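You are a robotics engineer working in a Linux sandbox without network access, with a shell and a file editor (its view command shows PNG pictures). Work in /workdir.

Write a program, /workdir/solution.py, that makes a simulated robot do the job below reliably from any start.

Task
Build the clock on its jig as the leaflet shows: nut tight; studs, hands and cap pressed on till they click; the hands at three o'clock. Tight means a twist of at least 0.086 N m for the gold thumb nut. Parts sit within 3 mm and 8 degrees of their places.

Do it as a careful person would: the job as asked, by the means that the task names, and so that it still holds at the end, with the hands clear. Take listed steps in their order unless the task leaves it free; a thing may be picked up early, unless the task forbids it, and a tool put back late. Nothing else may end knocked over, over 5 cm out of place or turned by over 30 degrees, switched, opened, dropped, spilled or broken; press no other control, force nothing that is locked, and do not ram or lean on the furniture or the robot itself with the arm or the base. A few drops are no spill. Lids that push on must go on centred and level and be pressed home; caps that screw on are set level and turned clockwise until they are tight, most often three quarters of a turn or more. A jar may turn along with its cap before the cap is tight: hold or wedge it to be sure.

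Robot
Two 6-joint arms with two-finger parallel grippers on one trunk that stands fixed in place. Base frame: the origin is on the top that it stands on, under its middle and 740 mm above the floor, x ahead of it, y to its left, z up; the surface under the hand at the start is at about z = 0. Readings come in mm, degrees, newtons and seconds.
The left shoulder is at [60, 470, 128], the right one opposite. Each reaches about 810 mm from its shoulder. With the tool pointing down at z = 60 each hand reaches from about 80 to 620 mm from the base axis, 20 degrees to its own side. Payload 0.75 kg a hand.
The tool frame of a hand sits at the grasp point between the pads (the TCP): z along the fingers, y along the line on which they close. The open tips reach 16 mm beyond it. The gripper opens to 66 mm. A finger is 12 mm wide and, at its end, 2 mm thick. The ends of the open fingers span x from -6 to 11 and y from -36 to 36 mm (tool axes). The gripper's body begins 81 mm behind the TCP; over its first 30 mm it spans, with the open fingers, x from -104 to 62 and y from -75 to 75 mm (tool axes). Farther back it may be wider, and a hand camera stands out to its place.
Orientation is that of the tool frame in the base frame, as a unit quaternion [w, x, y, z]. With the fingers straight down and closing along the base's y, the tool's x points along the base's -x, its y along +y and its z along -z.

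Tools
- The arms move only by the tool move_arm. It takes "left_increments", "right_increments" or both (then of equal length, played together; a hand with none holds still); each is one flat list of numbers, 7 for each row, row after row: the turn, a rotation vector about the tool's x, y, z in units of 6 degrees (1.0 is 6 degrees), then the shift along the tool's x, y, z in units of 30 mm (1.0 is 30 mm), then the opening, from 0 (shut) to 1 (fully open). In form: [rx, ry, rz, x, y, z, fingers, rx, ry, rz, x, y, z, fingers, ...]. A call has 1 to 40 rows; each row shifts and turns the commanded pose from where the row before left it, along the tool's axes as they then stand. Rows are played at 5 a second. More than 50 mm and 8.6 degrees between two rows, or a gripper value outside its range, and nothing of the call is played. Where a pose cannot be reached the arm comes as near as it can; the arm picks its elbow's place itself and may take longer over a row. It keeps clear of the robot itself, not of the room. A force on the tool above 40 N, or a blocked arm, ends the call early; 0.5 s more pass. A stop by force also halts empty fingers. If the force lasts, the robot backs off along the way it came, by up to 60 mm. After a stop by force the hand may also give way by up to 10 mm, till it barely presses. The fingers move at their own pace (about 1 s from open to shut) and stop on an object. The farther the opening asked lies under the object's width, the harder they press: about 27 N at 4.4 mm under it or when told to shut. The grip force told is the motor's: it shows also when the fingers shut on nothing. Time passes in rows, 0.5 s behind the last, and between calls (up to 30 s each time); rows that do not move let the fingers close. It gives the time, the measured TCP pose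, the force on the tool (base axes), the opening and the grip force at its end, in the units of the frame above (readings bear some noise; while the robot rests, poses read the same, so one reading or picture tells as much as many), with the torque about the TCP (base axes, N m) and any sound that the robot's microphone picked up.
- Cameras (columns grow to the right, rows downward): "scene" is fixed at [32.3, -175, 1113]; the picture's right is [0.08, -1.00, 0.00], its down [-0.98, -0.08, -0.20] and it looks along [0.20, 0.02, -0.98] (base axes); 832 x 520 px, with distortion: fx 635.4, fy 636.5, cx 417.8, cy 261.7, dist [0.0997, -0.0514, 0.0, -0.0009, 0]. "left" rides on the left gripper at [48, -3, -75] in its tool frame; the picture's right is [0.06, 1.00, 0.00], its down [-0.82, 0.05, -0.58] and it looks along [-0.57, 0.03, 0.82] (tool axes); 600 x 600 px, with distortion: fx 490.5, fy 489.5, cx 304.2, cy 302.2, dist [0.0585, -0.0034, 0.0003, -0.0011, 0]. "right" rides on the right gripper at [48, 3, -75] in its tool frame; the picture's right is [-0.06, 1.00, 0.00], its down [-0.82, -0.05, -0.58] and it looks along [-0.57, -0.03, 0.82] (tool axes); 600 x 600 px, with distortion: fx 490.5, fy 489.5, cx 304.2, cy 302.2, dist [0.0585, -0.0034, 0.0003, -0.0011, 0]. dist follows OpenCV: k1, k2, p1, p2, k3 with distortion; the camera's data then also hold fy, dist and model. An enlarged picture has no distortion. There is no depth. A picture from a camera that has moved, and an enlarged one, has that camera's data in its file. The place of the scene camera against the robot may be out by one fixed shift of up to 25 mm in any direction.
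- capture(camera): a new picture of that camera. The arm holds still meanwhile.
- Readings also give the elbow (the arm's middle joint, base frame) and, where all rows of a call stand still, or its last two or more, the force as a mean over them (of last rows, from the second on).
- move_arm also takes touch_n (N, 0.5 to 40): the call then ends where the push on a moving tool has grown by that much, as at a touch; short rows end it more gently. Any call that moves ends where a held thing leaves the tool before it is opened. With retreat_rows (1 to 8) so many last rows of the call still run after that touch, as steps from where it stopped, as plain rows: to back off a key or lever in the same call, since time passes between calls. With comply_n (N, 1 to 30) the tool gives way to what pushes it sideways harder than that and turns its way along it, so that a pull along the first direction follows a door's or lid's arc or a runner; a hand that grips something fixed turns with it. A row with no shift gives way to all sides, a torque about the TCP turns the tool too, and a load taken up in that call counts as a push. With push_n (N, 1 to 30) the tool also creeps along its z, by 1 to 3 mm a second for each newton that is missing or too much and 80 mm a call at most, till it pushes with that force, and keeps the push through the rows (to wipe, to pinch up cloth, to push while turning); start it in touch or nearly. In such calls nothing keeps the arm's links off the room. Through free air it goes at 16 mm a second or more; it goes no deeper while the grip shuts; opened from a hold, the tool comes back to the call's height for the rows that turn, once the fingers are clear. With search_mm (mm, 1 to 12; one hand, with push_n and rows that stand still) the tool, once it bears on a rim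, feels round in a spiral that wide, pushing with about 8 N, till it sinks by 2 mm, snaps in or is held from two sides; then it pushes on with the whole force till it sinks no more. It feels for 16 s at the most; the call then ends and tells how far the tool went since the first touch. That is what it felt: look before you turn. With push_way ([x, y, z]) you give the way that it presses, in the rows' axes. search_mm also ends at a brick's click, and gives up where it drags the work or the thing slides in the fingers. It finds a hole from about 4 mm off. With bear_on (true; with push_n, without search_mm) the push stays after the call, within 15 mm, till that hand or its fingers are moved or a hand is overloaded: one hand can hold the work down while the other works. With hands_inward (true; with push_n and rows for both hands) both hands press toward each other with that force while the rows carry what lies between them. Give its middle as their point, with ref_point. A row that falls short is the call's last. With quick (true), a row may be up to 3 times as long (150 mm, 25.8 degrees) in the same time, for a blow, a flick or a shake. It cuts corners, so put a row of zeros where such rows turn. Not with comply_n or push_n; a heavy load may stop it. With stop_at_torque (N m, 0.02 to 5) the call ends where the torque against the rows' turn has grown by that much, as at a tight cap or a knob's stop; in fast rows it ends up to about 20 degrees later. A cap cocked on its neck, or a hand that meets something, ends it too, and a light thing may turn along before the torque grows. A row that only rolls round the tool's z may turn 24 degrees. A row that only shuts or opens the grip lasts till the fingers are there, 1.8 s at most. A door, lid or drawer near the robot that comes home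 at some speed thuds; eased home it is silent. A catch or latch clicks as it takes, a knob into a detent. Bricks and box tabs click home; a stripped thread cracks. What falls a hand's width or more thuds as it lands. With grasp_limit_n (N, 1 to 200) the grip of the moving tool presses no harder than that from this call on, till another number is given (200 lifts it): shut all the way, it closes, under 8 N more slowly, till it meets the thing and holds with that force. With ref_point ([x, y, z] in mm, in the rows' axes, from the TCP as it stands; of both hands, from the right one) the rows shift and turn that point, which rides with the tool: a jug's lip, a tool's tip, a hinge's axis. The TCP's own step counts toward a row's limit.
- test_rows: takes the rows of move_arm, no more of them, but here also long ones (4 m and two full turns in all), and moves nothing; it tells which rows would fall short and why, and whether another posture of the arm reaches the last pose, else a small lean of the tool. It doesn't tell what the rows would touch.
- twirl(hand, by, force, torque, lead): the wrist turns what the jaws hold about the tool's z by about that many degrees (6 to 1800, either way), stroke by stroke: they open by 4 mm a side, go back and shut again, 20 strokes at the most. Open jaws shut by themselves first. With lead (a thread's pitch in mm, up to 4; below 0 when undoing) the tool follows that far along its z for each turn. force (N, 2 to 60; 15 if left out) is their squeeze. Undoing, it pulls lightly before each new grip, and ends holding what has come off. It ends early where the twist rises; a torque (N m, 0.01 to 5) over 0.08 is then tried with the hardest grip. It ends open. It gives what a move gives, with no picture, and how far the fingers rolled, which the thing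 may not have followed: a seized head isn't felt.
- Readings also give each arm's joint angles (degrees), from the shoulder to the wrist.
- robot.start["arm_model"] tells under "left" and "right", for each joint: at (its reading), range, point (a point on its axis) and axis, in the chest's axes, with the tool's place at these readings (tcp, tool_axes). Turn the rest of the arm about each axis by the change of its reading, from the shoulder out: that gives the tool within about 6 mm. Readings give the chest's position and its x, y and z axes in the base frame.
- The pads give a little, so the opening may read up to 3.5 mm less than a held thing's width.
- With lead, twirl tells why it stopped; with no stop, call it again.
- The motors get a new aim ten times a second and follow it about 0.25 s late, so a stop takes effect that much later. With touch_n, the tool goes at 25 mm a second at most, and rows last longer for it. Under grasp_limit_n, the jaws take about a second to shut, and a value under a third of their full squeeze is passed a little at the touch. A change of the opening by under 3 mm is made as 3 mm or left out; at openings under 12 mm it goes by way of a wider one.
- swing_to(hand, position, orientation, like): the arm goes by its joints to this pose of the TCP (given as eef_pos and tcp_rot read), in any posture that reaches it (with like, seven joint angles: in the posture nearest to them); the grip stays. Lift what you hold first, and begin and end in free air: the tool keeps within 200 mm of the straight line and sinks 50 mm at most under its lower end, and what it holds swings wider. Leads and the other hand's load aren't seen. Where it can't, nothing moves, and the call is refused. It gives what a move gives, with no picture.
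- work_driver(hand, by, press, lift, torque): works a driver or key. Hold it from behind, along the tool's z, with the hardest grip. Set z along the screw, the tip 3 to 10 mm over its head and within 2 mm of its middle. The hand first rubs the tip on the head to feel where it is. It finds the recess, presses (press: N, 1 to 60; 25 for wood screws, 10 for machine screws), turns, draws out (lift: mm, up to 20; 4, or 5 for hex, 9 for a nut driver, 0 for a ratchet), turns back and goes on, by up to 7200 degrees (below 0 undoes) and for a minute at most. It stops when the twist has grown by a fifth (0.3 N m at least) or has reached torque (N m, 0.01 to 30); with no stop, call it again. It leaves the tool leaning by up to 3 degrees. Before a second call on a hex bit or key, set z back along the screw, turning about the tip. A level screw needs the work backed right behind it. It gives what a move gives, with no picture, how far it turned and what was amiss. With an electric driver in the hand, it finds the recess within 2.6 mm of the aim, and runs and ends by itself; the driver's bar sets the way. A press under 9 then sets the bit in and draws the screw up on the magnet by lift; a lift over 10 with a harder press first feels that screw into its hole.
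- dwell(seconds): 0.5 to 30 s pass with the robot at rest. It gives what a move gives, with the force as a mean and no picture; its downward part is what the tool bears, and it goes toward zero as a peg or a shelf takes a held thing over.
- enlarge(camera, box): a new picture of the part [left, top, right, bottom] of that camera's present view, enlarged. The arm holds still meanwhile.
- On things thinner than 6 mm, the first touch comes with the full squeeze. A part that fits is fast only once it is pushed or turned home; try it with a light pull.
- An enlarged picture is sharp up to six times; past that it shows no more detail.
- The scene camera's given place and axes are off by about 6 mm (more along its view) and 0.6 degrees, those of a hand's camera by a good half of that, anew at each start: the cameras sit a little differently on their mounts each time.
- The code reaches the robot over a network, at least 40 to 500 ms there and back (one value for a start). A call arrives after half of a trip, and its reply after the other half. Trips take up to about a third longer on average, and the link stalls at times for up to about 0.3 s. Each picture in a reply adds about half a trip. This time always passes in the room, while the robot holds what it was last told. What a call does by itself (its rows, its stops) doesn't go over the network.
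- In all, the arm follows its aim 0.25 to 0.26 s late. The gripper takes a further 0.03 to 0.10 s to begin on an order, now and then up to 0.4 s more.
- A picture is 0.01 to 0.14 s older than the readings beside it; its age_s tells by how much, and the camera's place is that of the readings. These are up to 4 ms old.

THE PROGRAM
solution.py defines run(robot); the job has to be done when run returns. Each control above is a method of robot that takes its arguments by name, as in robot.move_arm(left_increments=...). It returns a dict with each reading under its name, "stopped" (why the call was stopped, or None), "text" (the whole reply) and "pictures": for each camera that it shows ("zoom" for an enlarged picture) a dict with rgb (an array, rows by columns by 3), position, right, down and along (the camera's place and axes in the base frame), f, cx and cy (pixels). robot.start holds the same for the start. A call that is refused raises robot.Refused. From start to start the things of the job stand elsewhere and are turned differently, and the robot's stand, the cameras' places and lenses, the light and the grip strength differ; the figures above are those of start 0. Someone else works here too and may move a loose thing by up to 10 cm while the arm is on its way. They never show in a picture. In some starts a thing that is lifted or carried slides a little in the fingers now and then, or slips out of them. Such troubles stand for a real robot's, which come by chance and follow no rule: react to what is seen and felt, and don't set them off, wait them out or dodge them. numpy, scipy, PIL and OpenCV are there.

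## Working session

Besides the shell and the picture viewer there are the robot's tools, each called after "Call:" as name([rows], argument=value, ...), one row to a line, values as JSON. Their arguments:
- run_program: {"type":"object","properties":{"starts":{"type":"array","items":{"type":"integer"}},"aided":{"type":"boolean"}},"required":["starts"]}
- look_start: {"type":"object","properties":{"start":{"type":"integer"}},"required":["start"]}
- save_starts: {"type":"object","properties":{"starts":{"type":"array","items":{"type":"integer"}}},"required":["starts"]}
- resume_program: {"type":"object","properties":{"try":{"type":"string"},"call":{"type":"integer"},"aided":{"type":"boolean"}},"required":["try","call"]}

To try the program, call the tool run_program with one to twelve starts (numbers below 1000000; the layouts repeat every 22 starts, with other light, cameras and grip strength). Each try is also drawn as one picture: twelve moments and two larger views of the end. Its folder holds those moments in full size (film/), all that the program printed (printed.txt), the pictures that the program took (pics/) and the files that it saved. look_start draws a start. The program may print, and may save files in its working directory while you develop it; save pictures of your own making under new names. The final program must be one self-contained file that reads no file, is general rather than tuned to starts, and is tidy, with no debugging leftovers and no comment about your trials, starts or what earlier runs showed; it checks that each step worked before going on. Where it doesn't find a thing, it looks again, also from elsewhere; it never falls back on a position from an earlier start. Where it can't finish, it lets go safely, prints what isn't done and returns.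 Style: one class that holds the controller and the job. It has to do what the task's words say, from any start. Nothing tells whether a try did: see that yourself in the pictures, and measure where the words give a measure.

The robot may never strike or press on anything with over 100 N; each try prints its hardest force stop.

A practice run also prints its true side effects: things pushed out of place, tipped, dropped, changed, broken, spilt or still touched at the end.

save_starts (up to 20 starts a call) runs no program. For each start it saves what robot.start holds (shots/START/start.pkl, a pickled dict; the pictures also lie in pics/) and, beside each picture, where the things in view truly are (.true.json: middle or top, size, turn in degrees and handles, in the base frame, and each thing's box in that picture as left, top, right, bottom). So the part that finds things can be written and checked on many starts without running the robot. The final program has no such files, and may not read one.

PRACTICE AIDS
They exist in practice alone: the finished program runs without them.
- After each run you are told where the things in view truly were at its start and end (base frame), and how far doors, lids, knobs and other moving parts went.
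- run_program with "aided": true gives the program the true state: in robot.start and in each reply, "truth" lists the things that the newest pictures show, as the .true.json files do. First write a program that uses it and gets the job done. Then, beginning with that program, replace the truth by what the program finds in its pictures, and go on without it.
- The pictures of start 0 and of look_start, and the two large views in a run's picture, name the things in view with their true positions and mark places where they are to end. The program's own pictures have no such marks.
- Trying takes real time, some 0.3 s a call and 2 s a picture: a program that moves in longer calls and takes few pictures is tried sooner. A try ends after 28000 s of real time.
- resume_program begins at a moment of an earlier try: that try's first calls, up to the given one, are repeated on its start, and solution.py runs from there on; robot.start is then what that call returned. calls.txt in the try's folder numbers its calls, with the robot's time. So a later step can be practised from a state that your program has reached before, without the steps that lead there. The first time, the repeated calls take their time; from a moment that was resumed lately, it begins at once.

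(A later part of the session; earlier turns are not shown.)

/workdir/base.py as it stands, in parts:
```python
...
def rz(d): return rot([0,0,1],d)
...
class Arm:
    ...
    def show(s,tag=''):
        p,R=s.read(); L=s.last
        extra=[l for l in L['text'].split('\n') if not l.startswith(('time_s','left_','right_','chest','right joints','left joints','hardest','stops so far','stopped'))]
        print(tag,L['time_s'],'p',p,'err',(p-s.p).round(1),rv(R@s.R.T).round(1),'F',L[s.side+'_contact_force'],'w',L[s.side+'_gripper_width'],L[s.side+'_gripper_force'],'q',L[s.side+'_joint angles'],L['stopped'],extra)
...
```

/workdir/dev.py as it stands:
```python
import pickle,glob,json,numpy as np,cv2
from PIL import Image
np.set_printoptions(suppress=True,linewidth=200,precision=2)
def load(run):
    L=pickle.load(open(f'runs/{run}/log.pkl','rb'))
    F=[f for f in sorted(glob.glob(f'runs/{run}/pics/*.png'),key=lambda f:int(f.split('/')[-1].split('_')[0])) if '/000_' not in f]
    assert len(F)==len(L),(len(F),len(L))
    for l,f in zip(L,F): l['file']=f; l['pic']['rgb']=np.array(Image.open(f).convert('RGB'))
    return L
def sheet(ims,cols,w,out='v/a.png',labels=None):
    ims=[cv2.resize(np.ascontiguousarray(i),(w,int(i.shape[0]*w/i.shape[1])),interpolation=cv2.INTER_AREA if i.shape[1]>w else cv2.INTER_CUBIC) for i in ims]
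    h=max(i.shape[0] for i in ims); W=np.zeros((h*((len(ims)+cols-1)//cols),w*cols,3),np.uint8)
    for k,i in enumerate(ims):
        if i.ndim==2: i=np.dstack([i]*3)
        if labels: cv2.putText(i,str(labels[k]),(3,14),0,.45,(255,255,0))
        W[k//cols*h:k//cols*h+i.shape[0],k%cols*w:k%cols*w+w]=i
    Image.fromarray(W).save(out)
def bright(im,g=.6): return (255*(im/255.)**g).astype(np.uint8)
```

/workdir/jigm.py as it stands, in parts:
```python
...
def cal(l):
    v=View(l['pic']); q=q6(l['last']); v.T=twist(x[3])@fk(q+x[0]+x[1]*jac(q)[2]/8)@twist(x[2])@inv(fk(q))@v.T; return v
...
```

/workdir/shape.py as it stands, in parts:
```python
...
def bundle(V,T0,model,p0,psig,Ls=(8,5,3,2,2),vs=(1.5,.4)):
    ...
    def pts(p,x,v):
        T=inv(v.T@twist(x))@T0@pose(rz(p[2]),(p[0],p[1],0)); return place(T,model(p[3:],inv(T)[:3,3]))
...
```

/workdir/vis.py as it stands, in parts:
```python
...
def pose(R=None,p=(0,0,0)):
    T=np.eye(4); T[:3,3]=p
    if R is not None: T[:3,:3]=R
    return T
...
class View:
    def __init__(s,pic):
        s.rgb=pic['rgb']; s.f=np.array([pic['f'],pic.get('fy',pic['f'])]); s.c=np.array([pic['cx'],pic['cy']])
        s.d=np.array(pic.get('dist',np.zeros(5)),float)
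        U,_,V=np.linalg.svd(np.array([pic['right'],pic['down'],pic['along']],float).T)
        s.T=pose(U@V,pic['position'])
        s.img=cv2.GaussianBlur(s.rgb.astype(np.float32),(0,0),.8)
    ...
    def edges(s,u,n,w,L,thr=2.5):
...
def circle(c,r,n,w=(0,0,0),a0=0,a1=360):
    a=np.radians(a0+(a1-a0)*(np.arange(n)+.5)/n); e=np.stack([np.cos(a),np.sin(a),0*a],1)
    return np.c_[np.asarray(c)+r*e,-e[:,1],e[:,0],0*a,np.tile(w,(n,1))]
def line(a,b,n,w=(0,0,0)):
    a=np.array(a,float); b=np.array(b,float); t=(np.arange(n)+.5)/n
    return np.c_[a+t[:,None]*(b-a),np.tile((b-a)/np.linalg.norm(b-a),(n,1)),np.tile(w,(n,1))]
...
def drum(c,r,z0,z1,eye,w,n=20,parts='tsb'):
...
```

View /workdir/v/a.png

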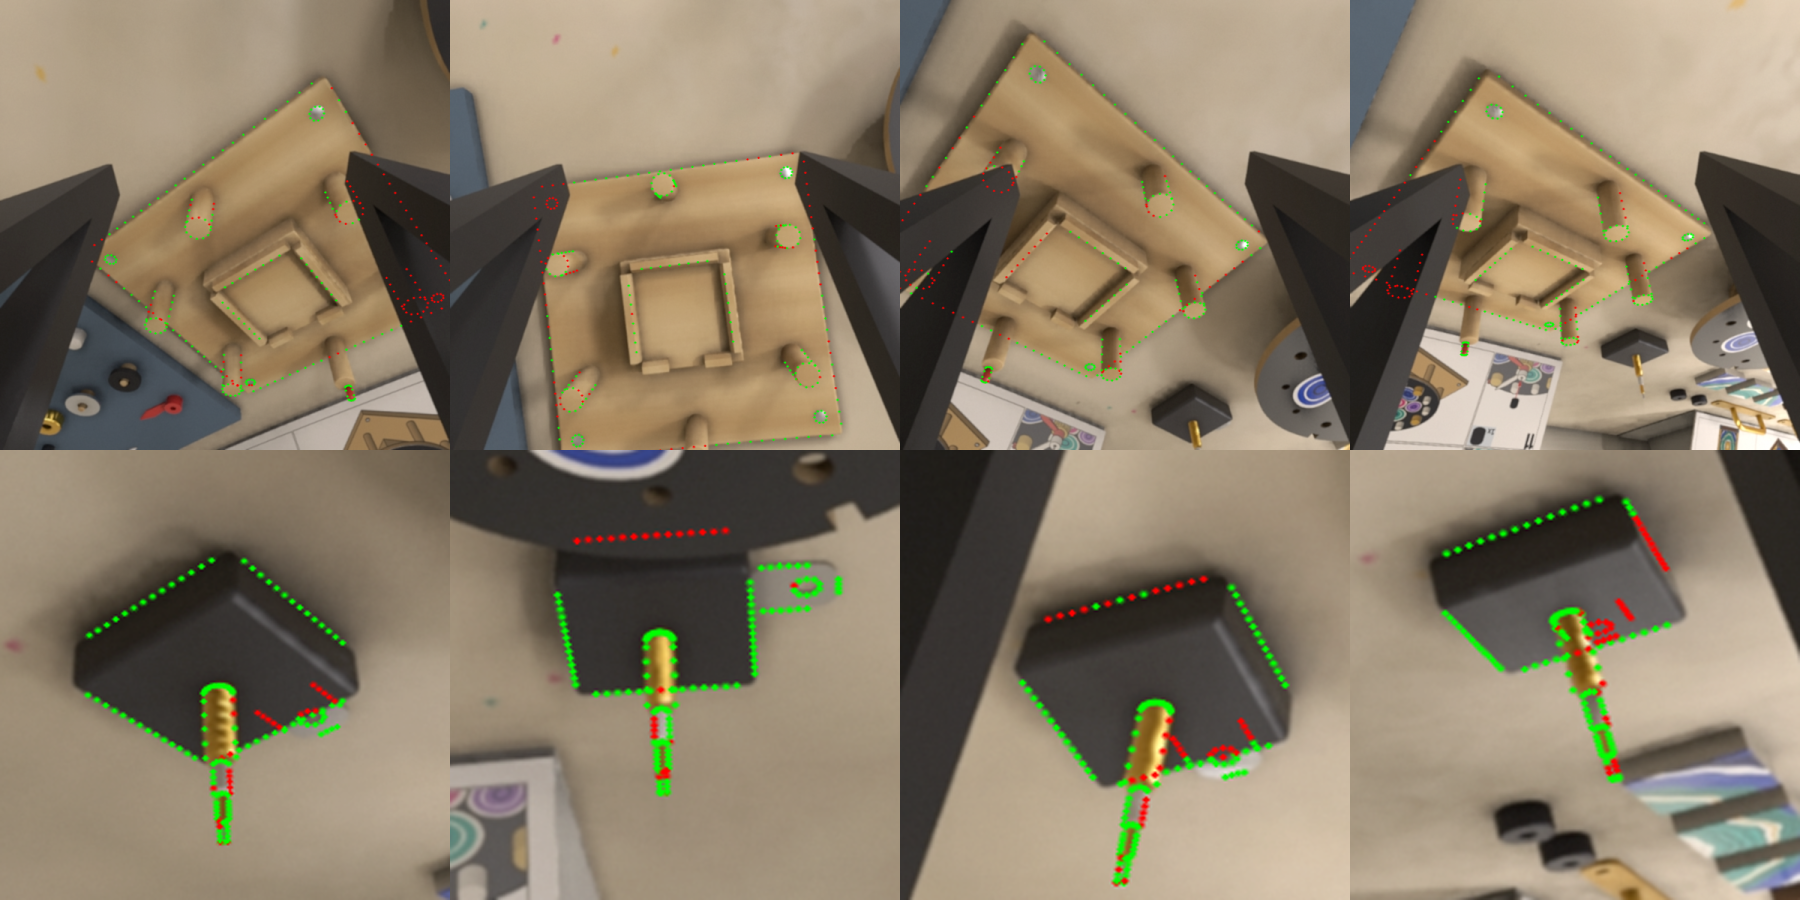

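```bash
cd /workdir; cat > matm.py <<'E'
from shape import *
A=[]
for n in range(22):
    t=json.load(open(f'shots/{n}/pics/000_scene.true.json'))['things'][2:]
    P=np.array([a['centre'] for a in t]); P-=P.mean(0); A.append(P@rz(t[0]['yaw']-90))
A=np.array(A); M=np.median(A,0); ok=abs(A-M).max((1,2))<4; M=A[ok].mean(0); M-=M[1]
for a,m in zip(t,M): print(a['name'],m[:2],end='; ')
print()
kinds=[a['name'] for a in t]+['pearl stud']; M=np.vstack([M,[M[8][0],M[7][1],0]])
BLUE=np.array([0,.3,.7]); PEARL=-GREY
def hand(c,yaw,r,ri,L,wd,Lw,w0,eye,w):
    T=pose(rz(yaw),(*c,12)); pts=ap(T,[(r+3,-w0,0),(Lw,-wd,0),(L,-.4,0),(L,.4,0),(Lw,wd,0),(r+3,w0,0)])
    return [drum(np.array(c),r,11,19,eye,w),circle((*c,19),ri,10,GREY)]+[line(pts[i],pts[i+1],6,w) for i in (0,1,3,4)]
def mat(p,eye):
    rg,zg,rp,zp,rr,rs,rn,zn,cx,cy,rc,zc,x0,x1,y0,y1,z0=p[:17]; E=[]
    for k,m in zip(kinds,M):
        c=m[:2]
        if k=='gold stud': E.append(drum(c,rg,z0,zg,eye,GOLD))
        if k=='pearl stud': E.append(drum(c,rp,z0,zp,eye,PEARL))
        if k=='rubber washer': E.append(drum(c,rr,20,24,eye,BLUE,30))
        if k=='steel washer': E.append(circle((*c,22),rs,30,PEARL))
        if k=='gold thumb nut': E.append(drum(c,rn,11.5,zn,eye,GOLD,30))
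    E.append(drum(np.array([cx,cy]),rc,11,zc,eye,BLUE))
    c=np.array([x0+x1,y0+y1,0])/2; B=box((x1-x0)/2,(y1-y0)/2,0,11,eye-c,(1,0,-.5),20); B[:,:3]+=c; E.append(B)
    E+=hand(p[17:19],-90,*p[19:25],eye,RED)+hand(p[25:27],90,*p[27:33],eye,PEARL)
    return np.vstack(E)
V=[cal(l) for l in load('007_start1')[32:41]]+[cal(l) for l in load('005_start1')[:4]]
ims=bundle(V,pose(rz(3),(356,-392,0)),mat,np.array([9,21,6.5,21,13,14.5,12,20.5,29,-97,5.5,19.5,-177,116,-125,80,11, 56,54,7,2.6,42,4,30,2.5, 83,-85,7,1.7,60,3,45,2]),2,(10,8,5,3,2,2))
sheet([ims[i] for i in (0,2,5,8)],4,470)
E
time python3 matm.py
```

```text
rubber washer [ 0.02 54.04]; steel washer [0. 0.]; gold thumb nut [ -0.1 -52. ]; gold stud [-99.17 -89.94]; gold stud [-53.15 -42.04]; gold stud [-144.93    6.03]; gold stud [-145.04  -41.77]; pearl stud [-144.85   54.14]; pearl stud [-99.1    6.05]; pearl stud [-145.06  -89.9 ]; pearl stud [-52.87  53.99]; pearl stud [-98.98 -41.92]; pearl stud [-53.04 -89.87]; pearl stud [-52.97   6.02]; 
[-1.29, 0.21, -0.7, 8.78, 20.48, 6.51, 20.49, 12.92, 14.6, 11.97, 20.72, 30.03, -95.99, 5.9, 19.6, -175.05, 115.05, -124.57, 81.91, 11.08, 55.07, 53.99, 7.42, 2.36, 42.64, 6.04, 30.39, 3.73, 84.96, -85.5, 6.57, 1.32, 59.96, 3.48, 44.9, 3.3] [0.21 0.13 0.21 0.09 0.18 0.12]
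real	1m20.609s
user	1m22.009s
sys	0m0.366s
```

View /workdir/v/a.png

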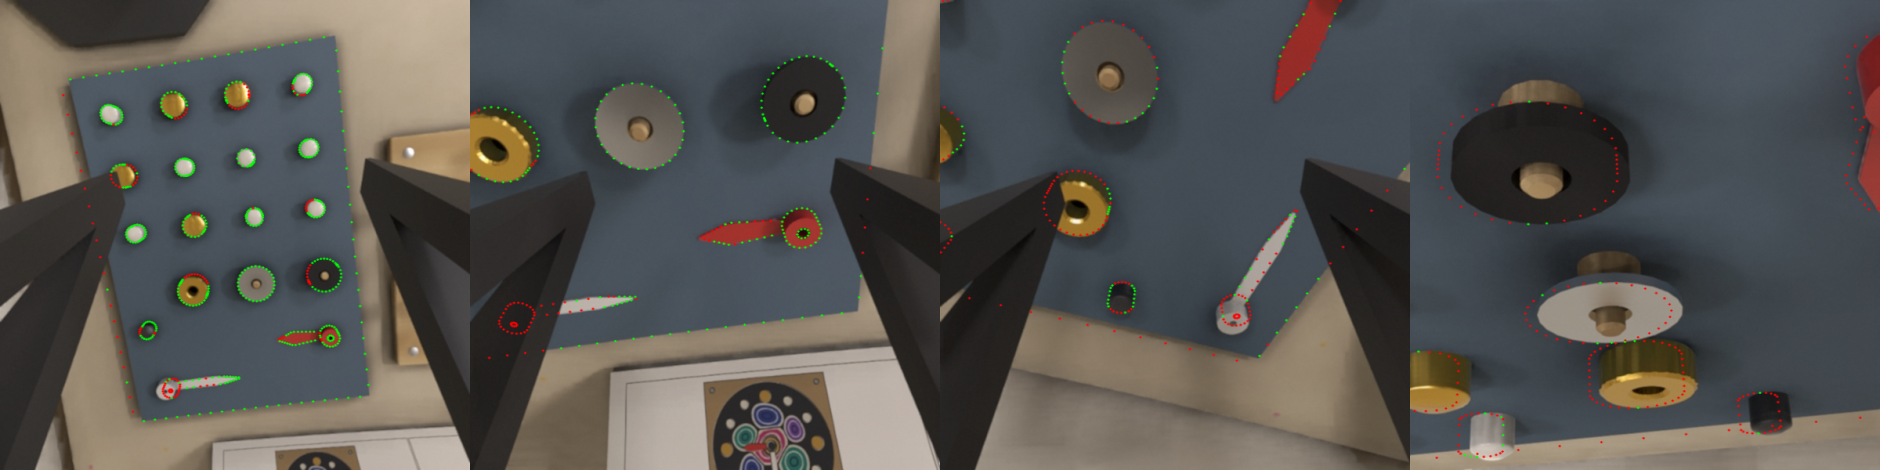

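```bash
mkdir -p /workdir/src; cd /workdir/src; cat > a_geometry.py <<'E'
"""Builds the puddle pour clock on its jig, in the order of its leaflet.

Things are found by fitting the outlines of their known shapes to the edges in a picture.  Every
picture of the hand's camera also corrects a model of the arm's own errors.  Units are mm, degrees
and newtons; a pose is a 4 x 4 matrix.
"""
import itertools
from types import SimpleNamespace

import cv2
import numpy as np
from numpy.linalg import inv, norm
from scipy.spatial.transform import Rotation


# ---------------------------------------------------------------------------------------- poses

def turn(vector):
    return cv2.Rodrigues(np.radians(np.asarray(vector, float)))[0]


def rx(angle):
    return turn((angle, 0, 0))


def ry(angle):
    return turn((0, angle, 0))


def rz(angle):
    return turn((0, 0, angle))


def pose(rotation=np.eye(3), position=(0, 0, 0)):
    T = np.eye(4)
    T[:3, :3], T[:3, 3] = rotation, position
    return T


def shift(x=0.0, y=0.0, z=0.0):
    return pose(position=(x, y, z))


def raised(T, height):
    return shift(z=height) @ T


def apply(T, points):
    return np.asarray(points, float) @ T[:3, :3].T + T[:3, 3]


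def nudge(T, step):
    """T shifted by step[:3] and turned about its own origin by step[3:], both in the outer axes."""
    return pose(turn(step[3:6]) @ T[:3, :3], T[:3, 3] + step[:3])


def gap(A, B):
    """The step that nudges B to A."""
    return np.r_[A[:3, 3] - B[:3, 3], Rotation.from_matrix(A[:3, :3] @ B[:3, :3].T).as_rotvec(degrees=True)]


def wrap(angle):
    return (angle + 180) % 360 - 180


def heading(vector):
    return np.degrees(np.arctan2(vector[1], vector[0]))


def yaw_of(T):
    return heading(T[:2, 0])


def tilt_of(T):
    return np.degrees(np.arccos(np.clip(T[2, 2], -1, 1)))


def spread(*sigmas):
    """Covariance of a step with these standard deviations."""
    return np.diag(np.maximum(sigmas, 1e-3) ** 2)


# ------------------------------------------------------------------------------------- the arms

TIP = 16.0              # the finger tips lie this far beyond the TCP
OPEN = 66.0
UPPER_ARM = np.array([59.55, 0, 300])
FOREARM = 300.0
FLANGE = pose(ry(90), (199.7, 0, 0))
JOINT_RANGE = np.array([(-175, 175), (-104, 70), (18, 178), (-175, 175), (-105, 126), (-175, 175)], float)


def shoulder(side):
    """side is 1 for the right arm and -1 for the left one."""
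    return np.array([60.0, -470.0 * side, 128.0])


def links(q, side):
    """Poses of the six links and of the tool."""
    chain = [pose(rz(side * q[0]), shoulder(side))]
    for step in (pose(ry(q[1])), pose(ry(q[2] - 90), UPPER_ARM), pose(rx(side * q[3]), (FOREARM, 0, 0)),
                 pose(ry(q[4])), pose(rx(side * q[5])), FLANGE):
        chain.append(chain[-1] @ step)
    return chain


def jacobian(q, side):
    """The tool's step for one degree of each joint."""
    chain = links(q, side)
    axes = np.array([T[:3, k] * (1 if k == 1 else side) for T, k in zip(chain, (2, 1, 1, 0, 1, 0))])
    levers = [chain[-1][:3, 3] - T[:3, 3] for T in chain[:6]]
    return np.vstack([np.radians(np.cross(axes, levers)).T, axes.T])


def joints(T, side, bend=1):
    """Joint angles for the tool pose T; bend is the sign of the wrist's middle joint."""
    wrist = (T @ inv(FLANGE))[:3, 3] - shoulder(side)
    reach, upper = norm(wrist), norm(UPPER_ARM)
    at_shoulder, at_elbow = np.degrees(np.arccos(np.clip(
        [(upper ** 2 + reach ** 2 - FOREARM ** 2) / (2 * upper * reach),
         (upper ** 2 + FOREARM ** 2 - reach ** 2) / (2 * upper * FOREARM)], -1, 1)))
    crank = heading(UPPER_ARM[[2, 0]])
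    swing = heading(wrist)
    lift = 90 - np.degrees(np.arcsin(wrist[2] / reach)) - at_shoulder - crank
    elbow = 180 - at_elbow + crank
    R = (rz(swing) @ ry(lift + elbow - 90)).T @ T[:3, :3] @ FLANGE[:3, :3].T
    return np.array([side * swing, lift, elbow, side * heading((-bend * R[2, 0], bend * R[1, 0])),
                     bend * np.degrees(np.arccos(np.clip(R[0, 0], -1, 1))),
                     side * heading((bend * R[0, 2], bend * R[0, 1]))])


def tool_at(tips, yaw, lean=0.0, roll=0.0):
    """Tool pose with the finger tips at a point.  The camera faces along yaw; with lean 0 the fingers
    point down, with a lean below 0 they point ahead."""
    return pose(rz(yaw) @ ry(180 + lean) @ rz(roll), tips) @ shift(z=-TIP)


E
cat > b_shapes.py <<'E'
# ------------------------------------------------------------------------------------- outlines
# An outline is an array of edge points.  A row holds the place, the edge's direction, and the mix of
# red, green and blue that grows from the edge's left to its right (zeros where either may be).
# A shape is a function that gives a thing's outline as seen from an eye in the thing's own frame.

ANY = np.zeros(3)
DARK = np.ones(3) / 3
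LIGHT = -DARK
BLACK = np.array([0.0, 0.3, 0.7])
BLUE = np.array([0.9, 0.0, -0.4])
GOLD = np.array([-0.55, 0.0, 0.7])
RED = np.array([-0.5, 0.7, 0.0])
WOOD = np.array([-0.5, 0.0, 0.8])

NEST_Z = 24.0           # floor of the jig's nest
POST_Z = 44.0           # tops of the jig's posts, on which the dial lies
POSTS = [rz(60 * k) @ (80.5, 0, 0) for k in range(6)]
PIN = np.array([85.0, 0, 0])
STAND_Z = 40.0          # the dial's underside on its stand
DIAL_R, DIAL_H, HOLE_RING = 88.0, 6.0, 67.0
CASE_H, THREAD_TOP, SHAFT_TOP = 16.0, 38.0, 61.0
MAT_Z = 11.0

# The thin white rings of the dial's pattern: middle, half axes, turn, third harmonic in per cent.
RINGS = [(-38.98, -0.45, 10.44, 15.51, 169.8, -1.0, 1.4), (-19.08, 37.35, 8.28, 10.56, 101.4, -0.8, -2.1),
         (-13.47, -37.18, 9.80, 11.72, 26.4, -0.4, -0.1), (-0.06, -1.99, 13.35, 17.95, 43.4, 0.2, -0.5),
         (21.94, 29.34, 12.20, 13.03, 48.2, 0.0, 0.1), (28.84, -32.03, 9.76, 12.88, 93.7, -1.1, 1.8)]


def kind(radius, side, height, colour, bore=0.0, blade=(), peg=0.0):
    """A small round part.  Its frame lies in the middle of its underside (a stud's peg is below that),
    side is the height of its upright wall, and a blade is given by (length, half width) along x."""
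    return SimpleNamespace(radius=radius, side=side, height=height, colour=colour, bore=bore, blade=blade, peg=peg)


KINDS = {
    "rubber washer": kind(13.0, 4.0, 4.0, BLACK, bore=4.3),
    "steel washer": kind(14.5, 1.6, 1.6, ANY, bore=4.3),
    "nut": kind(12.0, 9.6, 10.0, GOLD, bore=4.3),
    "gold stud": kind(8.9, 9.5, 12.0, GOLD, peg=5.0),
    "pearl stud": kind(6.5, 9.5, 12.0, LIGHT, peg=5.0),
    "hour hand": kind(7.5, 8.0, 8.0, RED, bore=2.5, blade=((10, 3.7), (30.4, 6.0), (42.6, 0.4))),
    "minute hand": kind(7.0, 8.0, 8.0, LIGHT, bore=1.7, blade=((10, 2.4), (44, 3.6), (61.5, 0.4))),
    "cap": kind(6.0, 8.6, 10.0, BLACK),
}

# The places of the kit's mat, from its middle.
POCKETS = [("rubber washer", (30, 72, 20), 0), ("steel washer", (30, 18, 20), 0), ("nut", (30, -34, MAT_Z), 0),
           ("hour hand", (85, 72, MAT_Z), -90), ("minute hand", (115, -70, MAT_Z), 90), ("cap", (60, -78, MAT_Z), 0)]
STUD_POCKETS = [(x, y, MAT_Z) for x in (-23, -69, -115) for y in (72, 24, -24, -72)]


def line(a, b, count, colour=ANY):
    a, b = np.asarray(a, float), np.asarray(b, float)
    along = (np.arange(count)[:, None] + 0.5) / count
    return np.c_[a + along * (b - a), np.tile(np.r_[(b - a) / norm(b - a), colour], (count, 1))]


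def arc(centre, radius, count, colour=ANY, start=0.0, end=360.0):
    angle = np.radians(start + (end - start) * (np.arange(count) + 0.5) / count)
    cos, sin, zero = np.cos(angle), np.sin(angle), np.zeros(count)
    return np.c_[centre + radius * np.c_[cos, sin, zero], -sin, cos, zero, np.tile(colour, (count, 1))]


def moved(T, outline):
    return np.c_[apply(T, outline[:, :3]), outline[:, 3:6] @ T[:3, :3].T, outline[:, 6:]]


def placed(T, shape):
    return lambda eye: moved(T, shape(apply(inv(T), eye)))


def joined(shapes):
    return lambda eye: np.vstack([shape(eye) for shape in shapes])


def drum(eye, radius, low, high, colour, count=12, centre=np.zeros(3), far=True, near=True):
    """Outline of an upright cylinder: its sides, the far rim of its top and the near rim of its foot."""
    towards = heading(eye - centre)
    half = np.degrees(np.arccos(min(radius / max(norm((eye - centre)[:2]), 1e-6), 0.999)))
    foot, top = centre + (0, 0, low), centre + (0, 0, high)
    left, right = (rz(towards + angle) @ (radius, 0, 0) for angle in (half, -half))
    parts = [line(foot + left, top + left, count // 3, colour), line(top + right, foot + right, count // 3, colour)]
    if far:
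        parts.append(arc(top, radius, count, colour, towards + half, towards + 360 - half))
    if near:
        parts.append(arc(foot, radius, count, colour, towards - half, towards + half))
    return np.vstack(parts)


def slab(eye, half_x, half_y, low, high, colour, count):
    """Outline of a flat box."""
    sides = []
    for k in range(4):
        R = rz(90 * k)
        out, along = (half_y, half_x) if k % 2 else (half_x, half_y)
        z = low if (R.T @ eye)[0] > out else high
        sides.append(line(R @ (out, 4 - along, z), R @ (out, along - 4, z), count, colour))
    return np.vstack(sides)


def not_behind(outline, eye, centre, radius):
    """The points of an outline that a level disc doesn't hide."""
    points = outline[:, :3]
    part = (centre[2] - points[:, 2]) / (eye[2] - points[:, 2])
    crossing = points + part[:, None] * (eye - points)
    return outline[(part < 0) | (norm((crossing - centre)[:, :2], axis=1) > radius)]


def finger_outline(width):
    parts = []
    for side in (1, -1):
        mirror = np.array([1, side, 1])
        outer, near, far = (np.array([x, width / 2 + y, TIP]) for x, y in ((5, 1.86), (5, -0.1), (-5, -0.1)))
        back, flank = np.array([0.198, 0.444, -1]), np.array([-0.363, 0.102, -1])
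        for a, b, count in ((outer + 28 * back, outer + back, 24), (near - (1, 0, 0), far + (1, 0, 0), 10),
                            (far + flank, far + 40 * flank, 24)):
            parts.append(line(a * mirror, b * mirror, count, side * DARK))
    return np.vstack(parts)


def jig_shape(eye):
    parts = [slab(eye, 95.3, 95.3, 0, 7, WOOD, 28), drum(eye, 2.2, POST_Z + 4, POST_Z + 9.2, RED, 9, PIN, near=False)]
    parts += [arc(rz(90 * k) @ (82.5, 82.5, 8), 3.9, 12, -WOOD) for k in range(4)]
    parts += [arc(post + (0, 0, POST_Z + 0.3), 6.9, 12) for post in POSTS[1:]]
    return np.vstack(parts)


def shaft_shape(eye, above=CASE_H):
    """The movement's stepped shaft from a height up."""
    steps = ((3.9, CASE_H, THREAD_TOP - 1, GOLD), (2.5, THREAD_TOP + 1, 46, LIGHT), (1.7, 48, 54, GOLD), (1, 56, 60, ANY))
    return np.vstack([drum(eye, radius, max(low, above), high, colour, 18, far=False, near=low == above)
                      for radius, low, high, colour in steps if high > above + 2])


def movement_shape(eye):
    """The hanger points along x."""
    hanger = np.vstack([line((31, -10.3, 1), (46, -10.3, 1), 5, -WOOD), line((46, 10.3, 1), (31, 10.3, 1), 5, -WOOD),
                        line((54.1, -4, 1), (54.1, 4, 1), 4, -WOOD), arc(np.array([44.7, 0, 1]), 4, 8, WOOD)])
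    return np.vstack([slab(eye, 27.6, 27.6, 0.6, 15, DARK, 16), not_behind(hanger, eye, (0, 0, CASE_H), 33),
                      drum(eye, 3.9, CASE_H, THREAD_TOP - 1, GOLD, 18, far=False)])


def hole_place(hour):
    return rz(-30 * hour) @ (HOLE_RING, 0, DIAL_H)


def ring_outline(ring, scale, colour, count=24):
    x, y, a, b, angle, cos3, sin3 = ring

    def at(t):
        size = scale * (1 + (cos3 * np.cos(3 * t) + sin3 * np.sin(3 * t)) / 100)
        return np.c_[a * size * np.cos(t), b * size * np.sin(t), 0 * t] @ rz(angle).T + (x, y, DIAL_H)

    around = np.arange(count) * 2 * np.pi / count
    ahead = at(around + 1e-4) - at(around)
    return np.c_[at(around), ahead / norm(ahead, axis=1)[:, None], np.tile(colour, (count, 1))]


DIAL_FACE = np.vstack(
    [arc(np.array([0, 0, DIAL_H]), DIAL_R, 160, DARK, 3, 357), line((81, 3.3, DIAL_H), (88, 3.3, DIAL_H), 3, DARK),
     line((88, -3.3, DIAL_H), (81, -3.3, DIAL_H), 3, DARK)]
    + [arc(hole_place(hour), 3.18 if hour % 3 else 4.4, 12, LIGHT) for hour in range(12)]
    + [ring_outline(ring, scale, colour) for ring in RINGS for scale, colour in ((1.06, LIGHT), (0.94, DARK))])


def dial_shape(eye):
    """The notch, at twelve o'clock, points along x."""
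    return DIAL_FACE


def part_shape(name, count=18):
    part = KINDS[name]

    def shape(eye):
        parts = [drum(eye, part.radius, 0, part.side, part.colour, count)]
        if part.blade:
            parts.append(arc(np.array([0, 0, part.height]), part.bore, 10, DARK))
            corners = [(x, -y, 1) for x, y in part.blade] + [(x, y, 1) for x, y in part.blade[::-1]]
            blade = np.vstack([line(corners[k], corners[k + 1], count // 2, part.colour) for k in (0, 1, 3, 4)])
            parts.append(not_behind(blade, eye, (0, 0, part.height), part.radius + 1))
        return np.vstack(parts)

    return shape


def mat_shape(eye):
    return slab(eye, 145, 100, 0, MAT_Z, BLUE, 30)


E
cat > c_vision.py <<'E'
# ------------------------------------------------------------------------------------- pictures

def new_view(picture):
    left, _, right = np.linalg.svd(np.array([picture["right"], picture["down"], picture["along"]], float).T)
    image = cv2.GaussianBlur(picture["rgb"].astype(np.float32), (0, 0), 0.9)
    return SimpleNamespace(
        image=image * (170 / max(np.percentile(image, 95), 85)), camera=pose(left @ right, picture["position"]),
        focal=np.array([picture["f"], picture.get("fy", picture["f"])]), centre=np.array([picture["cx"], picture["cy"]]),
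        lens=np.array(picture.get("dist", np.zeros(5)), float), hidden=np.zeros(image.shape[:2], np.uint8))


def pixels(view, points):
    """Where points, given in the camera's frame, show."""
    depth = np.maximum(points[..., 2], 1)
    x, y = points[..., 0] / depth, points[..., 1] / depth
    k1, k2, p1, p2 = view.lens[:4]
    r2 = np.minimum(x * x + y * y, 1)
    k = 1 + k1 * r2 + k2 * r2 * r2
    return np.stack([x * k + 2 * p1 * x * y + p2 * (r2 + 2 * x * x),
                     y * k + p1 * (r2 + 2 * y * y) + 2 * p2 * x * y], -1) * view.focal + view.centre


def sample(image, at):
    at = at.astype(np.float32)
    return cv2.remap(image, at[..., 0], at[..., 1], cv2.INTER_LINEAR, borderMode=cv2.BORDER_REPLICATE)


def in_sight(view, at):
    inside = (at > 3).all(1) & (at < np.array(view.hidden.shape[::-1]) - 4).all(1)
    return inside & (sample(view.hidden, at[None])[0] == 0)


def hide(view, corners, margin=4):
    """Leaves the polygon with these corners (pixels) out of all later fits."""
    corners = np.round(np.clip(corners, -5000, 5000)).astype(np.int32).reshape(-1, 1, 2)
    cv2.fillPoly(view.hidden, [corners], 255)
    cv2.polylines(view.hidden, [corners], True, 255, 2 * margin)


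def from_above(view, low, high, grain):
    """The view as a camera in the same place would have it that looks straight down on the bench
    between the corners low and high, with grain mm to a pixel."""
    eye = view.camera[:3, 3]
    x, y = np.meshgrid(np.arange(high[0], low[0], -grain), np.arange(high[1], low[1], -grain), indexing="ij")
    at = pixels(view, apply(inv(view.camera), np.stack([x, y, 0 * x], -1)))
    outside = ((at < 1) | (at > np.array(view.hidden.shape[::-1]) - 2)).any(2)
    return SimpleNamespace(
        image=sample(view.image, at), camera=pose(rz(-90) @ rx(180), eye), focal=np.full(2, eye[2] / grain),
        centre=np.array([high[1] - eye[1], high[0] - eye[0]]) / grain, lens=np.zeros(5),
        hidden=np.maximum(sample(view.hidden, at), 255 * outside.astype(np.uint8)))


def drawn(view, T, outline):
    """Pixels and normals of an outline whose frame is at T in the camera's frame."""
    at = pixels(view, apply(T, outline[:, :3]))
    along = pixels(view, apply(T, outline[:, :3] + 0.05 * outline[:, 3:6])) - at
    return at, along[:, ::-1] * (-1, 1) / (norm(along, axis=1)[:, None] + 1e-12)


def pixel_rates(view, locate, x, outline):
    """How the outline's pixels change with each element of x: points by 2 by elements."""
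    at = [pixels(view, apply(locate(x + step), outline[:, :3])) for step in np.vstack([0 * x, 1e-3 * np.eye(len(x))])]
    return np.stack(at[1:] - at[0], -1) / 1e-3


def slopes(view, stride):
    """The colour gradients of a view at a coarser grain, evened out in strength."""
    image = cv2.GaussianBlur(view.image, (0, 0), 0.6 * stride)[::stride, ::stride]
    slope = np.concatenate([cv2.Sobel(image, -1, 1, 0), cv2.Sobel(image, -1, 0, 1)], 2) / 8
    slope /= np.sqrt((slope ** 2).sum(2, keepdims=True) / 3 + 16)
    return (slope * (view.hidden[::stride, ::stride, None] == 0)).astype(np.float32)


def match_map(slope, at, normals, colours, reach):
    """How well an outline matches at every shift of up to reach pixels."""
    at = np.round(at).astype(int)
    use = (at >= -reach).all(1) & (at < np.array(slope.shape[1::-1]) + reach).all(1)
    if not use.any():
        return np.zeros((2 * reach + 1, 2 * reach + 1), np.float32)
    at, weights = at[use], (normals[use, :, None] * colours[use, None]).reshape(-1, 6)
    low, high = at.min(0), at.max(0) + 1
    stamp = np.zeros((high[1] - low[1], high[0] - low[0], 6), np.float32)
    np.add.at(stamp, (at[:, 1] - low[1], at[:, 0] - low[0]), weights)
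    area = np.zeros((stamp.shape[0] + 2 * reach, stamp.shape[1] + 2 * reach, 6), np.float32)
    first = np.maximum(low - reach, 0)
    piece = slope[first[1]:high[1] + reach, first[0]:high[0] + reach]
    x, y = first - low + reach
    area[y:y + piece.shape[0], x:x + piece.shape[1]] = piece
    return sum(cv2.matchTemplate(area[..., k:k + 3].copy(), stamp[..., k:k + 3].copy(), cv2.TM_CCORR) for k in (0, 3))


def rough_steps(view, shape, locate, prior, most=3):
    """The likeliest steps within the prior, by a search over shifts and the main other changes of the outline."""
    zero = np.zeros(len(prior))
    outline = shape(inv(locate(zero))[:3, 3])
    seen = in_sight(view, drawn(view, locate(zero), outline)[0])
    if seen.sum() < 8 or not outline[:, 6:].any():
        return [zero], 8
    root = np.linalg.cholesky(prior)
    rates = pixel_rates(view, locate, zero, outline[seen]) @ root
    common = rates.mean(0)
    reach = 3 * np.linalg.svd(common)[1][0]
    if reach < 5:
        return [zero], 5
    to_step = np.linalg.pinv(common, 1e-3)
    rest = (rates @ (np.eye(len(prior)) - to_step @ common)).reshape(-1, len(prior)) / np.sqrt(seen.sum())
    _, sizes, modes = np.linalg.svd(rest, full_matrices=False)
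    stride = 3 if reach > 40 else 2
    slope, reach = slopes(view, stride), int(min(reach, 150) / stride) + 1
    counts = [min(int(size / stride * 1.5 + 0.3), limit) for size, limit in zip(sizes, (4, 2, 1))]
    found = []
    for amounts in itertools.product(*(np.arange(-n, n + 1) * 2.5 / (n + 0.5) for n in counts)):
        step = np.array(amounts) @ modes[:3]
        scores = match_map(slope, *(a / b for a, b in zip(drawn(view, locate(root @ step), outline), (stride, 1))),
                           outline[:, 6:], reach)
        _, score, _, where = cv2.minMaxLoc(scores)
        found.append((score, root @ (step + to_step @ (np.array(where) - reach) * stride)))
    found.sort(key=lambda entry: -entry[0])
    return [step for _, step in found[:most]], 2 * stride + 1


def edge_offsets(view, at, normals, colours, reach):
    """How far along its normal the nearest fitting edge lies from each point, and whether there is one."""
    pitch = max(0.5, reach / 12)
    way = np.arange(-reach - 2 * pitch, reach + 2.1 * pitch, pitch)
    across = at[:, None] + normals[:, None] * way[:, None]
    profile = sum(sample(view.image, across + side * normals[:, None, ::-1] * (1, -1)) for side in (-1.5, 0, 1.5)) / 3
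    slope = (profile[:, 2:] - profile[:, :-2]) / (2 * pitch)
    strength = np.where(colours.any(1)[:, None], (slope * colours[:, None]).sum(2), np.sqrt((slope ** 2).mean(2)))
    before, here, after, way = strength[:, :-2], strength[:, 1:-1], strength[:, 2:], way[2:-2]
    peaks = (here >= before) & (here > after) & (here > 1.8)
    best = np.argmax(peaks * np.sqrt(np.abs(here)) * np.exp(-0.5 * (way / reach) ** 2), 1)
    pick = np.arange(len(at)), best
    fine = 0.5 * (before - after)[pick] / np.minimum((before - 2 * here + after)[pick], -1e-6)
    return way[best] + pitch * np.clip(fine, -1, 1), peaks[pick]


def refine(view, shape, locate, prior, step, reach):
    """Draws the outline onto the nearest edges.  The share of its points that end on one is the fit's match."""
    stiffness = inv(prior)
    for reach in (reach, reach, 0.7 * reach, 3, 2.5, 2.5):
        outline = shape(inv(locate(step))[:3, 3])
        at, normals = drawn(view, locate(step), outline)
        seen = in_sight(view, at)
        offsets, found = edge_offsets(view, at, normals, outline[:, 6:], reach)
        rates = np.einsum("pi,pik->pk", normals, pixel_rates(view, locate, step, outline))
        change = np.zeros(len(step))
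        for width in (reach, reach / 2, reach / 2.5):
            weights = (found & seen) / (1 + ((offsets - rates @ change) / width) ** 2) ** 2
            information = rates.T @ (rates * weights[:, None]) + stiffness
            change = np.linalg.solve(information, rates.T @ (weights * offsets) - stiffness @ step)
        step = step + change
    on_edge = found & seen & (abs(offsets - rates @ change) < 1.2)
    return SimpleNamespace(step=step, covariance=inv(information), match=on_edge.sum() / max(seen.sum(), 16),
                           surprise=np.sqrt(step @ stiffness @ step), at=at[seen], on_edge=on_edge[seen])


def align(view, shape, locate, prior):
    """Fits a shape to a view.  locate(step) is its pose in the camera's frame, prior the step's covariance."""
    steps, reach = rough_steps(view, shape, locate, prior)
    return max((refine(view, shape, locate, prior, step, reach) for step in steps),
               key=lambda fit: fit.on_edge.sum() - fit.surprise ** 2 / 2)


def fit_pose(view, shape, guess, prior):
    """Fits a shape near a guessed pose, in the frame in which the view's camera is given."""
    to_camera = inv(view.camera)
    fit = align(view, shape, lambda step: to_camera @ nudge(guess, step), prior)
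    fit.pose = nudge(guess, fit.step)
    return fit


def scan(view, shape, height, low, high, yaws, grain, most=4, lying=np.eye(4)):
    """Fits of the likeliest places of a shape anywhere between the corners low and high, the best first."""
    above = from_above(view, np.subtract(low, 60 * grain), np.add(high, 60 * grain), grain)
    slope, to_camera = slopes(above, 1), inv(above.camera)
    middle, half = np.r_[np.add(low, high) / 2, height], np.subtract(high, low) / 2
    pitch = grain * (1 - height / above.camera[2, 3])
    reach = int(max(half) / pitch)
    way = (reach - np.arange(2 * reach + 1)) * pitch
    maps = []
    for yaw in yaws:
        T = to_camera @ pose(rz(yaw), middle) @ lying
        outline = shape(inv(T)[:3, 3])
        maps.append(match_map(slope, *drawn(above, T, outline), outline[:, 6:], reach))
    scores, turns = np.max(maps, 0) * np.outer(abs(way) <= half[0], abs(way) <= half[1]), np.argmax(maps, 0)
    fits = []
    for _ in range(most):
        _, score, _, (column, row) = cv2.minMaxLoc(scores)
        cv2.circle(scores, (column, row), 10, 0, -1)
        guess = pose(rz(yaws[turns[row, column]]), middle + (way[row], way[column], 0)) @ lying
        fits.append(fit_pose(view, shape, guess, spread(grain, grain, view.doubt, 0, 0, 4 * (len(yaws) > 1))))
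        fits[-1].score = score / len(outline)
    return sorted(fits, key=lambda fit: -fit.match * fit.score)


E
cd ..; cat src/a_geometry.py src/b_shapes.py src/c_vision.py > lib.py; cat > t_scan.py <<'E'
from dev import *; from lib import *
import time,sys
for side in (1,-1):
  for q in ([20,10,90,30,60,-50],[70,-10,140,-60,-50,100]): print(joints(links(q,side)[-1],side,np.sign(q[4])))
ims=[]
for n in range(22):
    s=pickle.load(open(f'shots/{n}/start.pkl','rb')); v=new_view(s['pictures']['scene']); v.doubt=10
    T={a['name']:a for a in json.load(open(f'shots/{n}/pics/000_scene.true.json'))['things']}
    t=time.time(); o=''
    mat=joined([mat_shape]+[placed(pose(rz(y),p),part_shape(k,9)) for k,p,y in POCKETS]+[placed(shift(*p),part_shape('pearl stud',6)) for p in STUD_POCKETS])
    for name,sh,h,yaws in (('dial',dial_shape,40,range(0,360,5)),('mat',mat,0,range(-30,31,3)),('jig',jig_shape,0,range(-12,13,2)),('mov',movement_shape,0,range(0,360,10))):
        F=scan(v,sh,h,(100,-550),(650,250),list(yaws),2)
        f=F[0]; o+=' | %s %s %4.0f m%.2f s%.2f (%.2f %.2f)'%(name,f.pose[:3,3].round().astype(int),yaw_of(f.pose),f.match,f.score,F[1].match,F[1].score)
    print(n,o,T['poured dial']['yaw']+90,T['steel washer']['yaw']-90,T['clock movement']['yaw']+90,'%.1f'%(time.time()-t))
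E
python3 t_scan.py
```

```text
[ 20.  10.  90.  30.  60. -50.]
[ 70. -10. 140. -60. -50. 100.]
[ 20.  10.  90.  30.  60. -50.]
[ 70. -10. 140. -60. -50. 100.]
0  | dial [245 -20  32]   50 m0.80 s0.48 (0.28 0.16) | mat [ 304 -392   -5]    8 m0.86 s0.68 (0.44 0.37) | jig [ 281 -186   -1]    0 m0.81 s0.32 (0.42 0.16) | mov [419 105  -4]   87 m0.86 s0.63 (0.59 0.58) 49.0 8.0 87.0 14.1
1  | dial [258  52  44]   23 m0.71 s0.44 (0.34 0.14) | mat [ 320 -394   10]    3 m0.86 s0.73 (0.47 0.39) | jig [ 340 -167   11]    0 m0.76 s0.31 (0.79 0.14) | mov [421  35   1]   89 m0.80 s0.62 (0.54 0.57) 22.0 3.0 89.0 12.8
2  | dial [218 -55  50]   25 m0.90 s0.55 (0.65 0.17) | mat [ 332 -404    8]    6 m0.89 s0.73 (0.86 0.35) | jig [ 362 -176    5]   -0 m0.65 s0.25 (0.32 0.17) | mov [540 106  -2]   76 m0.90 s0.64 (0.53 0.57) 25.0 6.0 75.0 11.6
3  | dial [175 -17  60]    6 m0.80 s0.46 (0.35 0.17) | mat [ 288 -422   19]    6 m0.94 s0.70 (0.41 0.33) | jig [ 273 -177   18]    1 m0.70 s0.24 (0.32 0.14) | mov [396  89   1]   60 m0.81 s0.62 (0.58 0.56) 5.0 5.0 59.0 13.6
4  | dial [292   7  39]   45 m0.79 s0.49 (0.59 0.14) | mat [ 327 -416    1]   -6 m0.89 s0.72 (0.43 0.35) | jig [ 352 -167    4]    1 m0.70 s0.28 (0.47 0.14) | mov [506 112  -1]  112 m0.91 s0.66 (0.55 0.56) 44.0 -7.0 112.0 12.9
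5  | dial [211  -1  55]   35 m0.90 s0.57 (0.62 0.15) | mat [ 359 -431   10]   -2 m0.82 s0.66 (0.86 0.37) | jig [ 350 -184    7]    0 m0.72 s0.28 (0.71 0.13) | mov [545  64   0]   64 m0.89 s0.67 (0.54 0.55) 35.0 -2.0 64.0 11.0
6  | dial [197  34  58]    5 m0.85 s0.54 (0.30 0.16) | mat [ 321 -388   14]   -6 m0.91 s0.70 (0.36 0.33) | jig [ 300 -161   19]    0 m0.75 s0.27 (0.72 0.12) | mov [450 113   2]   32 m0.81 s0.60 (0.53 0.52) 4.0 -6.0 121.0 12.5
7  | dial [303  33  35]    9 m0.81 s0.49 (0.34 0.15) | mat [ 338 -393    1]    2 m0.94 s0.71 (0.44 0.36) | jig [ 370 -178    3]    0 m0.72 s0.29 (0.44 0.23) | mov [470  30  -2]   89 m0.81 s0.65 (0.55 0.55) 9.0 1.0 88.0 11.3
8  | dial [170  49  46]   18 m0.84 s0.53 (0.63 0.14) | mat [ 302 -400    2]    2 m0.86 s0.72 (0.74 0.33) | jig [ 277 -182    4]    0 m0.77 s0.30 (0.61 0.18) | mov [385   3  -1] -109 m0.84 s0.61 (0.48 0.49) 18.0 2.0 71.0 11.8
9  | dial [241 -25  47]   31 m0.82 s0.52 (0.28 0.15) | mat [ 390 -432   10]  -14 m0.88 s0.71 (0.43 0.32) | jig [ 375 -190    9]   -0 m0.76 s0.30 (0.73 0.12) | mov [483  17  -2]  110 m0.85 s0.67 (0.47 0.55) 31.0 -14.0 111.0 10.2
10  | dial [242  28  28]   25 m0.73 s0.47 (0.61 0.13) | mat [ 307 -372   -7]   -1 m0.80 s0.61 (0.42 0.35) | jig [ 299 -169   -4]    1 m0.70 s0.33 (0.69 0.16) | mov [407  90  -4]   99 m0.81 s0.62 (0.56 0.52) 24.0 -2.0 97.0 11.2
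11  | dial [186 -41  57]   15 m0.85 s0.53 (0.32 0.15) | mat [ 306 -407   18]    9 m0.80 s0.63 (0.39 0.30) | jig [ 335 -164   17]   -0 m0.79 s0.25 (0.71 0.10) | mov [420  71   1]   57 m0.84 s0.65 (0.55 0.54) 15.0 9.0 57.0 11.0
12  | dial [260  63  47]   17 m0.86 s0.51 (0.30 0.15) | mat [ 333 -440   11]   -0 m0.90 s0.70 (0.42 0.31) | jig [ 316 -192   10]    0 m0.83 s0.34 (0.90 0.16) | mov [496  60  -1]   72 m0.85 s0.64 (0.49 0.56) 16.0 0.0 72.0 10.9
13  | dial [197 -76  41]   54 m0.88 s0.50 (0.33 0.15) | mat [ 382 -424    2]   -2 m0.96 s0.74 (0.46 0.39) | jig [ 341 -200    8]   -0 m0.74 s0.26 (0.45 0.19) | mov [490  61  -3]   79 m0.89 s0.65 (0.57 0.56) 54.0 -1.0 80.0 10.1
14  | dial [250  53  47]   10 m0.82 s0.53 (0.35 0.13) | mat [ 310 -407    7]   -4 m0.92 s0.68 (0.46 0.36) | jig [ 298 -194   10]   -0 m0.69 s0.26 (0.69 0.17) | mov [422  32  -2]   82 m0.82 s0.60 (0.60 0.55) 10.0 -4.0 82.0 9.4
15  | dial [250   7  43]   47 m0.66 s0.40 (0.29 0.13) | mat [ 328 -423   12]    7 m0.95 s0.70 (0.44 0.36) | jig [ 313 -207    5]   -0 m0.70 s0.25 (0.34 0.16) | mov [484  87   0]   74 m0.83 s0.61 (0.52 0.52) 48.0 7.0 75.0 13.1
16  | dial [181   2  40]   39 m0.86 s0.54 (0.34 0.14) | mat [ 328 -462    2]   -7 m0.93 s0.76 (0.40 0.37) | jig [ 342 -207    5]    0 m0.84 s0.34 (0.80 0.14) | mov [390  25  -1]  103 m0.79 s0.62 (0.56 0.55) 39.0 -7.0 103.0 11.3
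17  | dial [232  56  48]   34 m0.69 s0.43 (0.31 0.14) | mat [ 314 -401   12]    4 m0.90 s0.67 (0.47 0.34) | jig [ 313 -193    9]   -0 m0.77 s0.26 (0.76 0.16) | mov [438  58   0]   81 m0.75 s0.61 (0.42 0.55) 34.0 5.0 81.0 11.5
18  | dial [251  18  40]  -11 m0.79 s0.48 (0.33 0.13) | mat [ 331 -415    4]   12 m0.84 s0.68 (0.41 0.36) | jig [ 312 -183    8]   -0 m0.86 s0.29 (0.83 0.15) | mov [446  97  -9]   91 m0.74 s0.58 (0.50 0.51) -11.0 12.0 91.0 14.3
19  | dial [223  -5  45]   53 m0.91 s0.42 (0.66 0.15) | mat [ 306 -424    3]  -14 m0.90 s0.71 (0.44 0.36) | jig [ 300 -195    8]    0 m0.81 s0.32 (0.78 0.16) | mov [493  80  -4]  118 m0.81 s0.65 (0.50 0.54) 52.0 -14.0 118.0 12.4
20  | dial [225  65  51]   -1 m0.84 s0.54 (0.30 0.14) | mat [ 301 -424    9]    9 m0.87 s0.71 (0.44 0.34) | jig [ 296 -173   12]    0 m0.77 s0.32 (0.78 0.13) | mov [426  91   0]  109 m0.78 s0.60 (0.52 0.52) -1.0 9.0 109.0 11.9
21  | dial [230   0  38]   11 m0.78 s0.49 (0.31 0.15) | mat [ 314 -389    0]    1 m0.84 s0.69 (0.45 0.33) | jig [ 337 -179    4]   -0 m0.80 s0.29 (0.74 0.14) | mov [474 110  -4]  119 m0.85 s0.66 (0.50 0.52) 11.0 1.0 119.0 11.2
```

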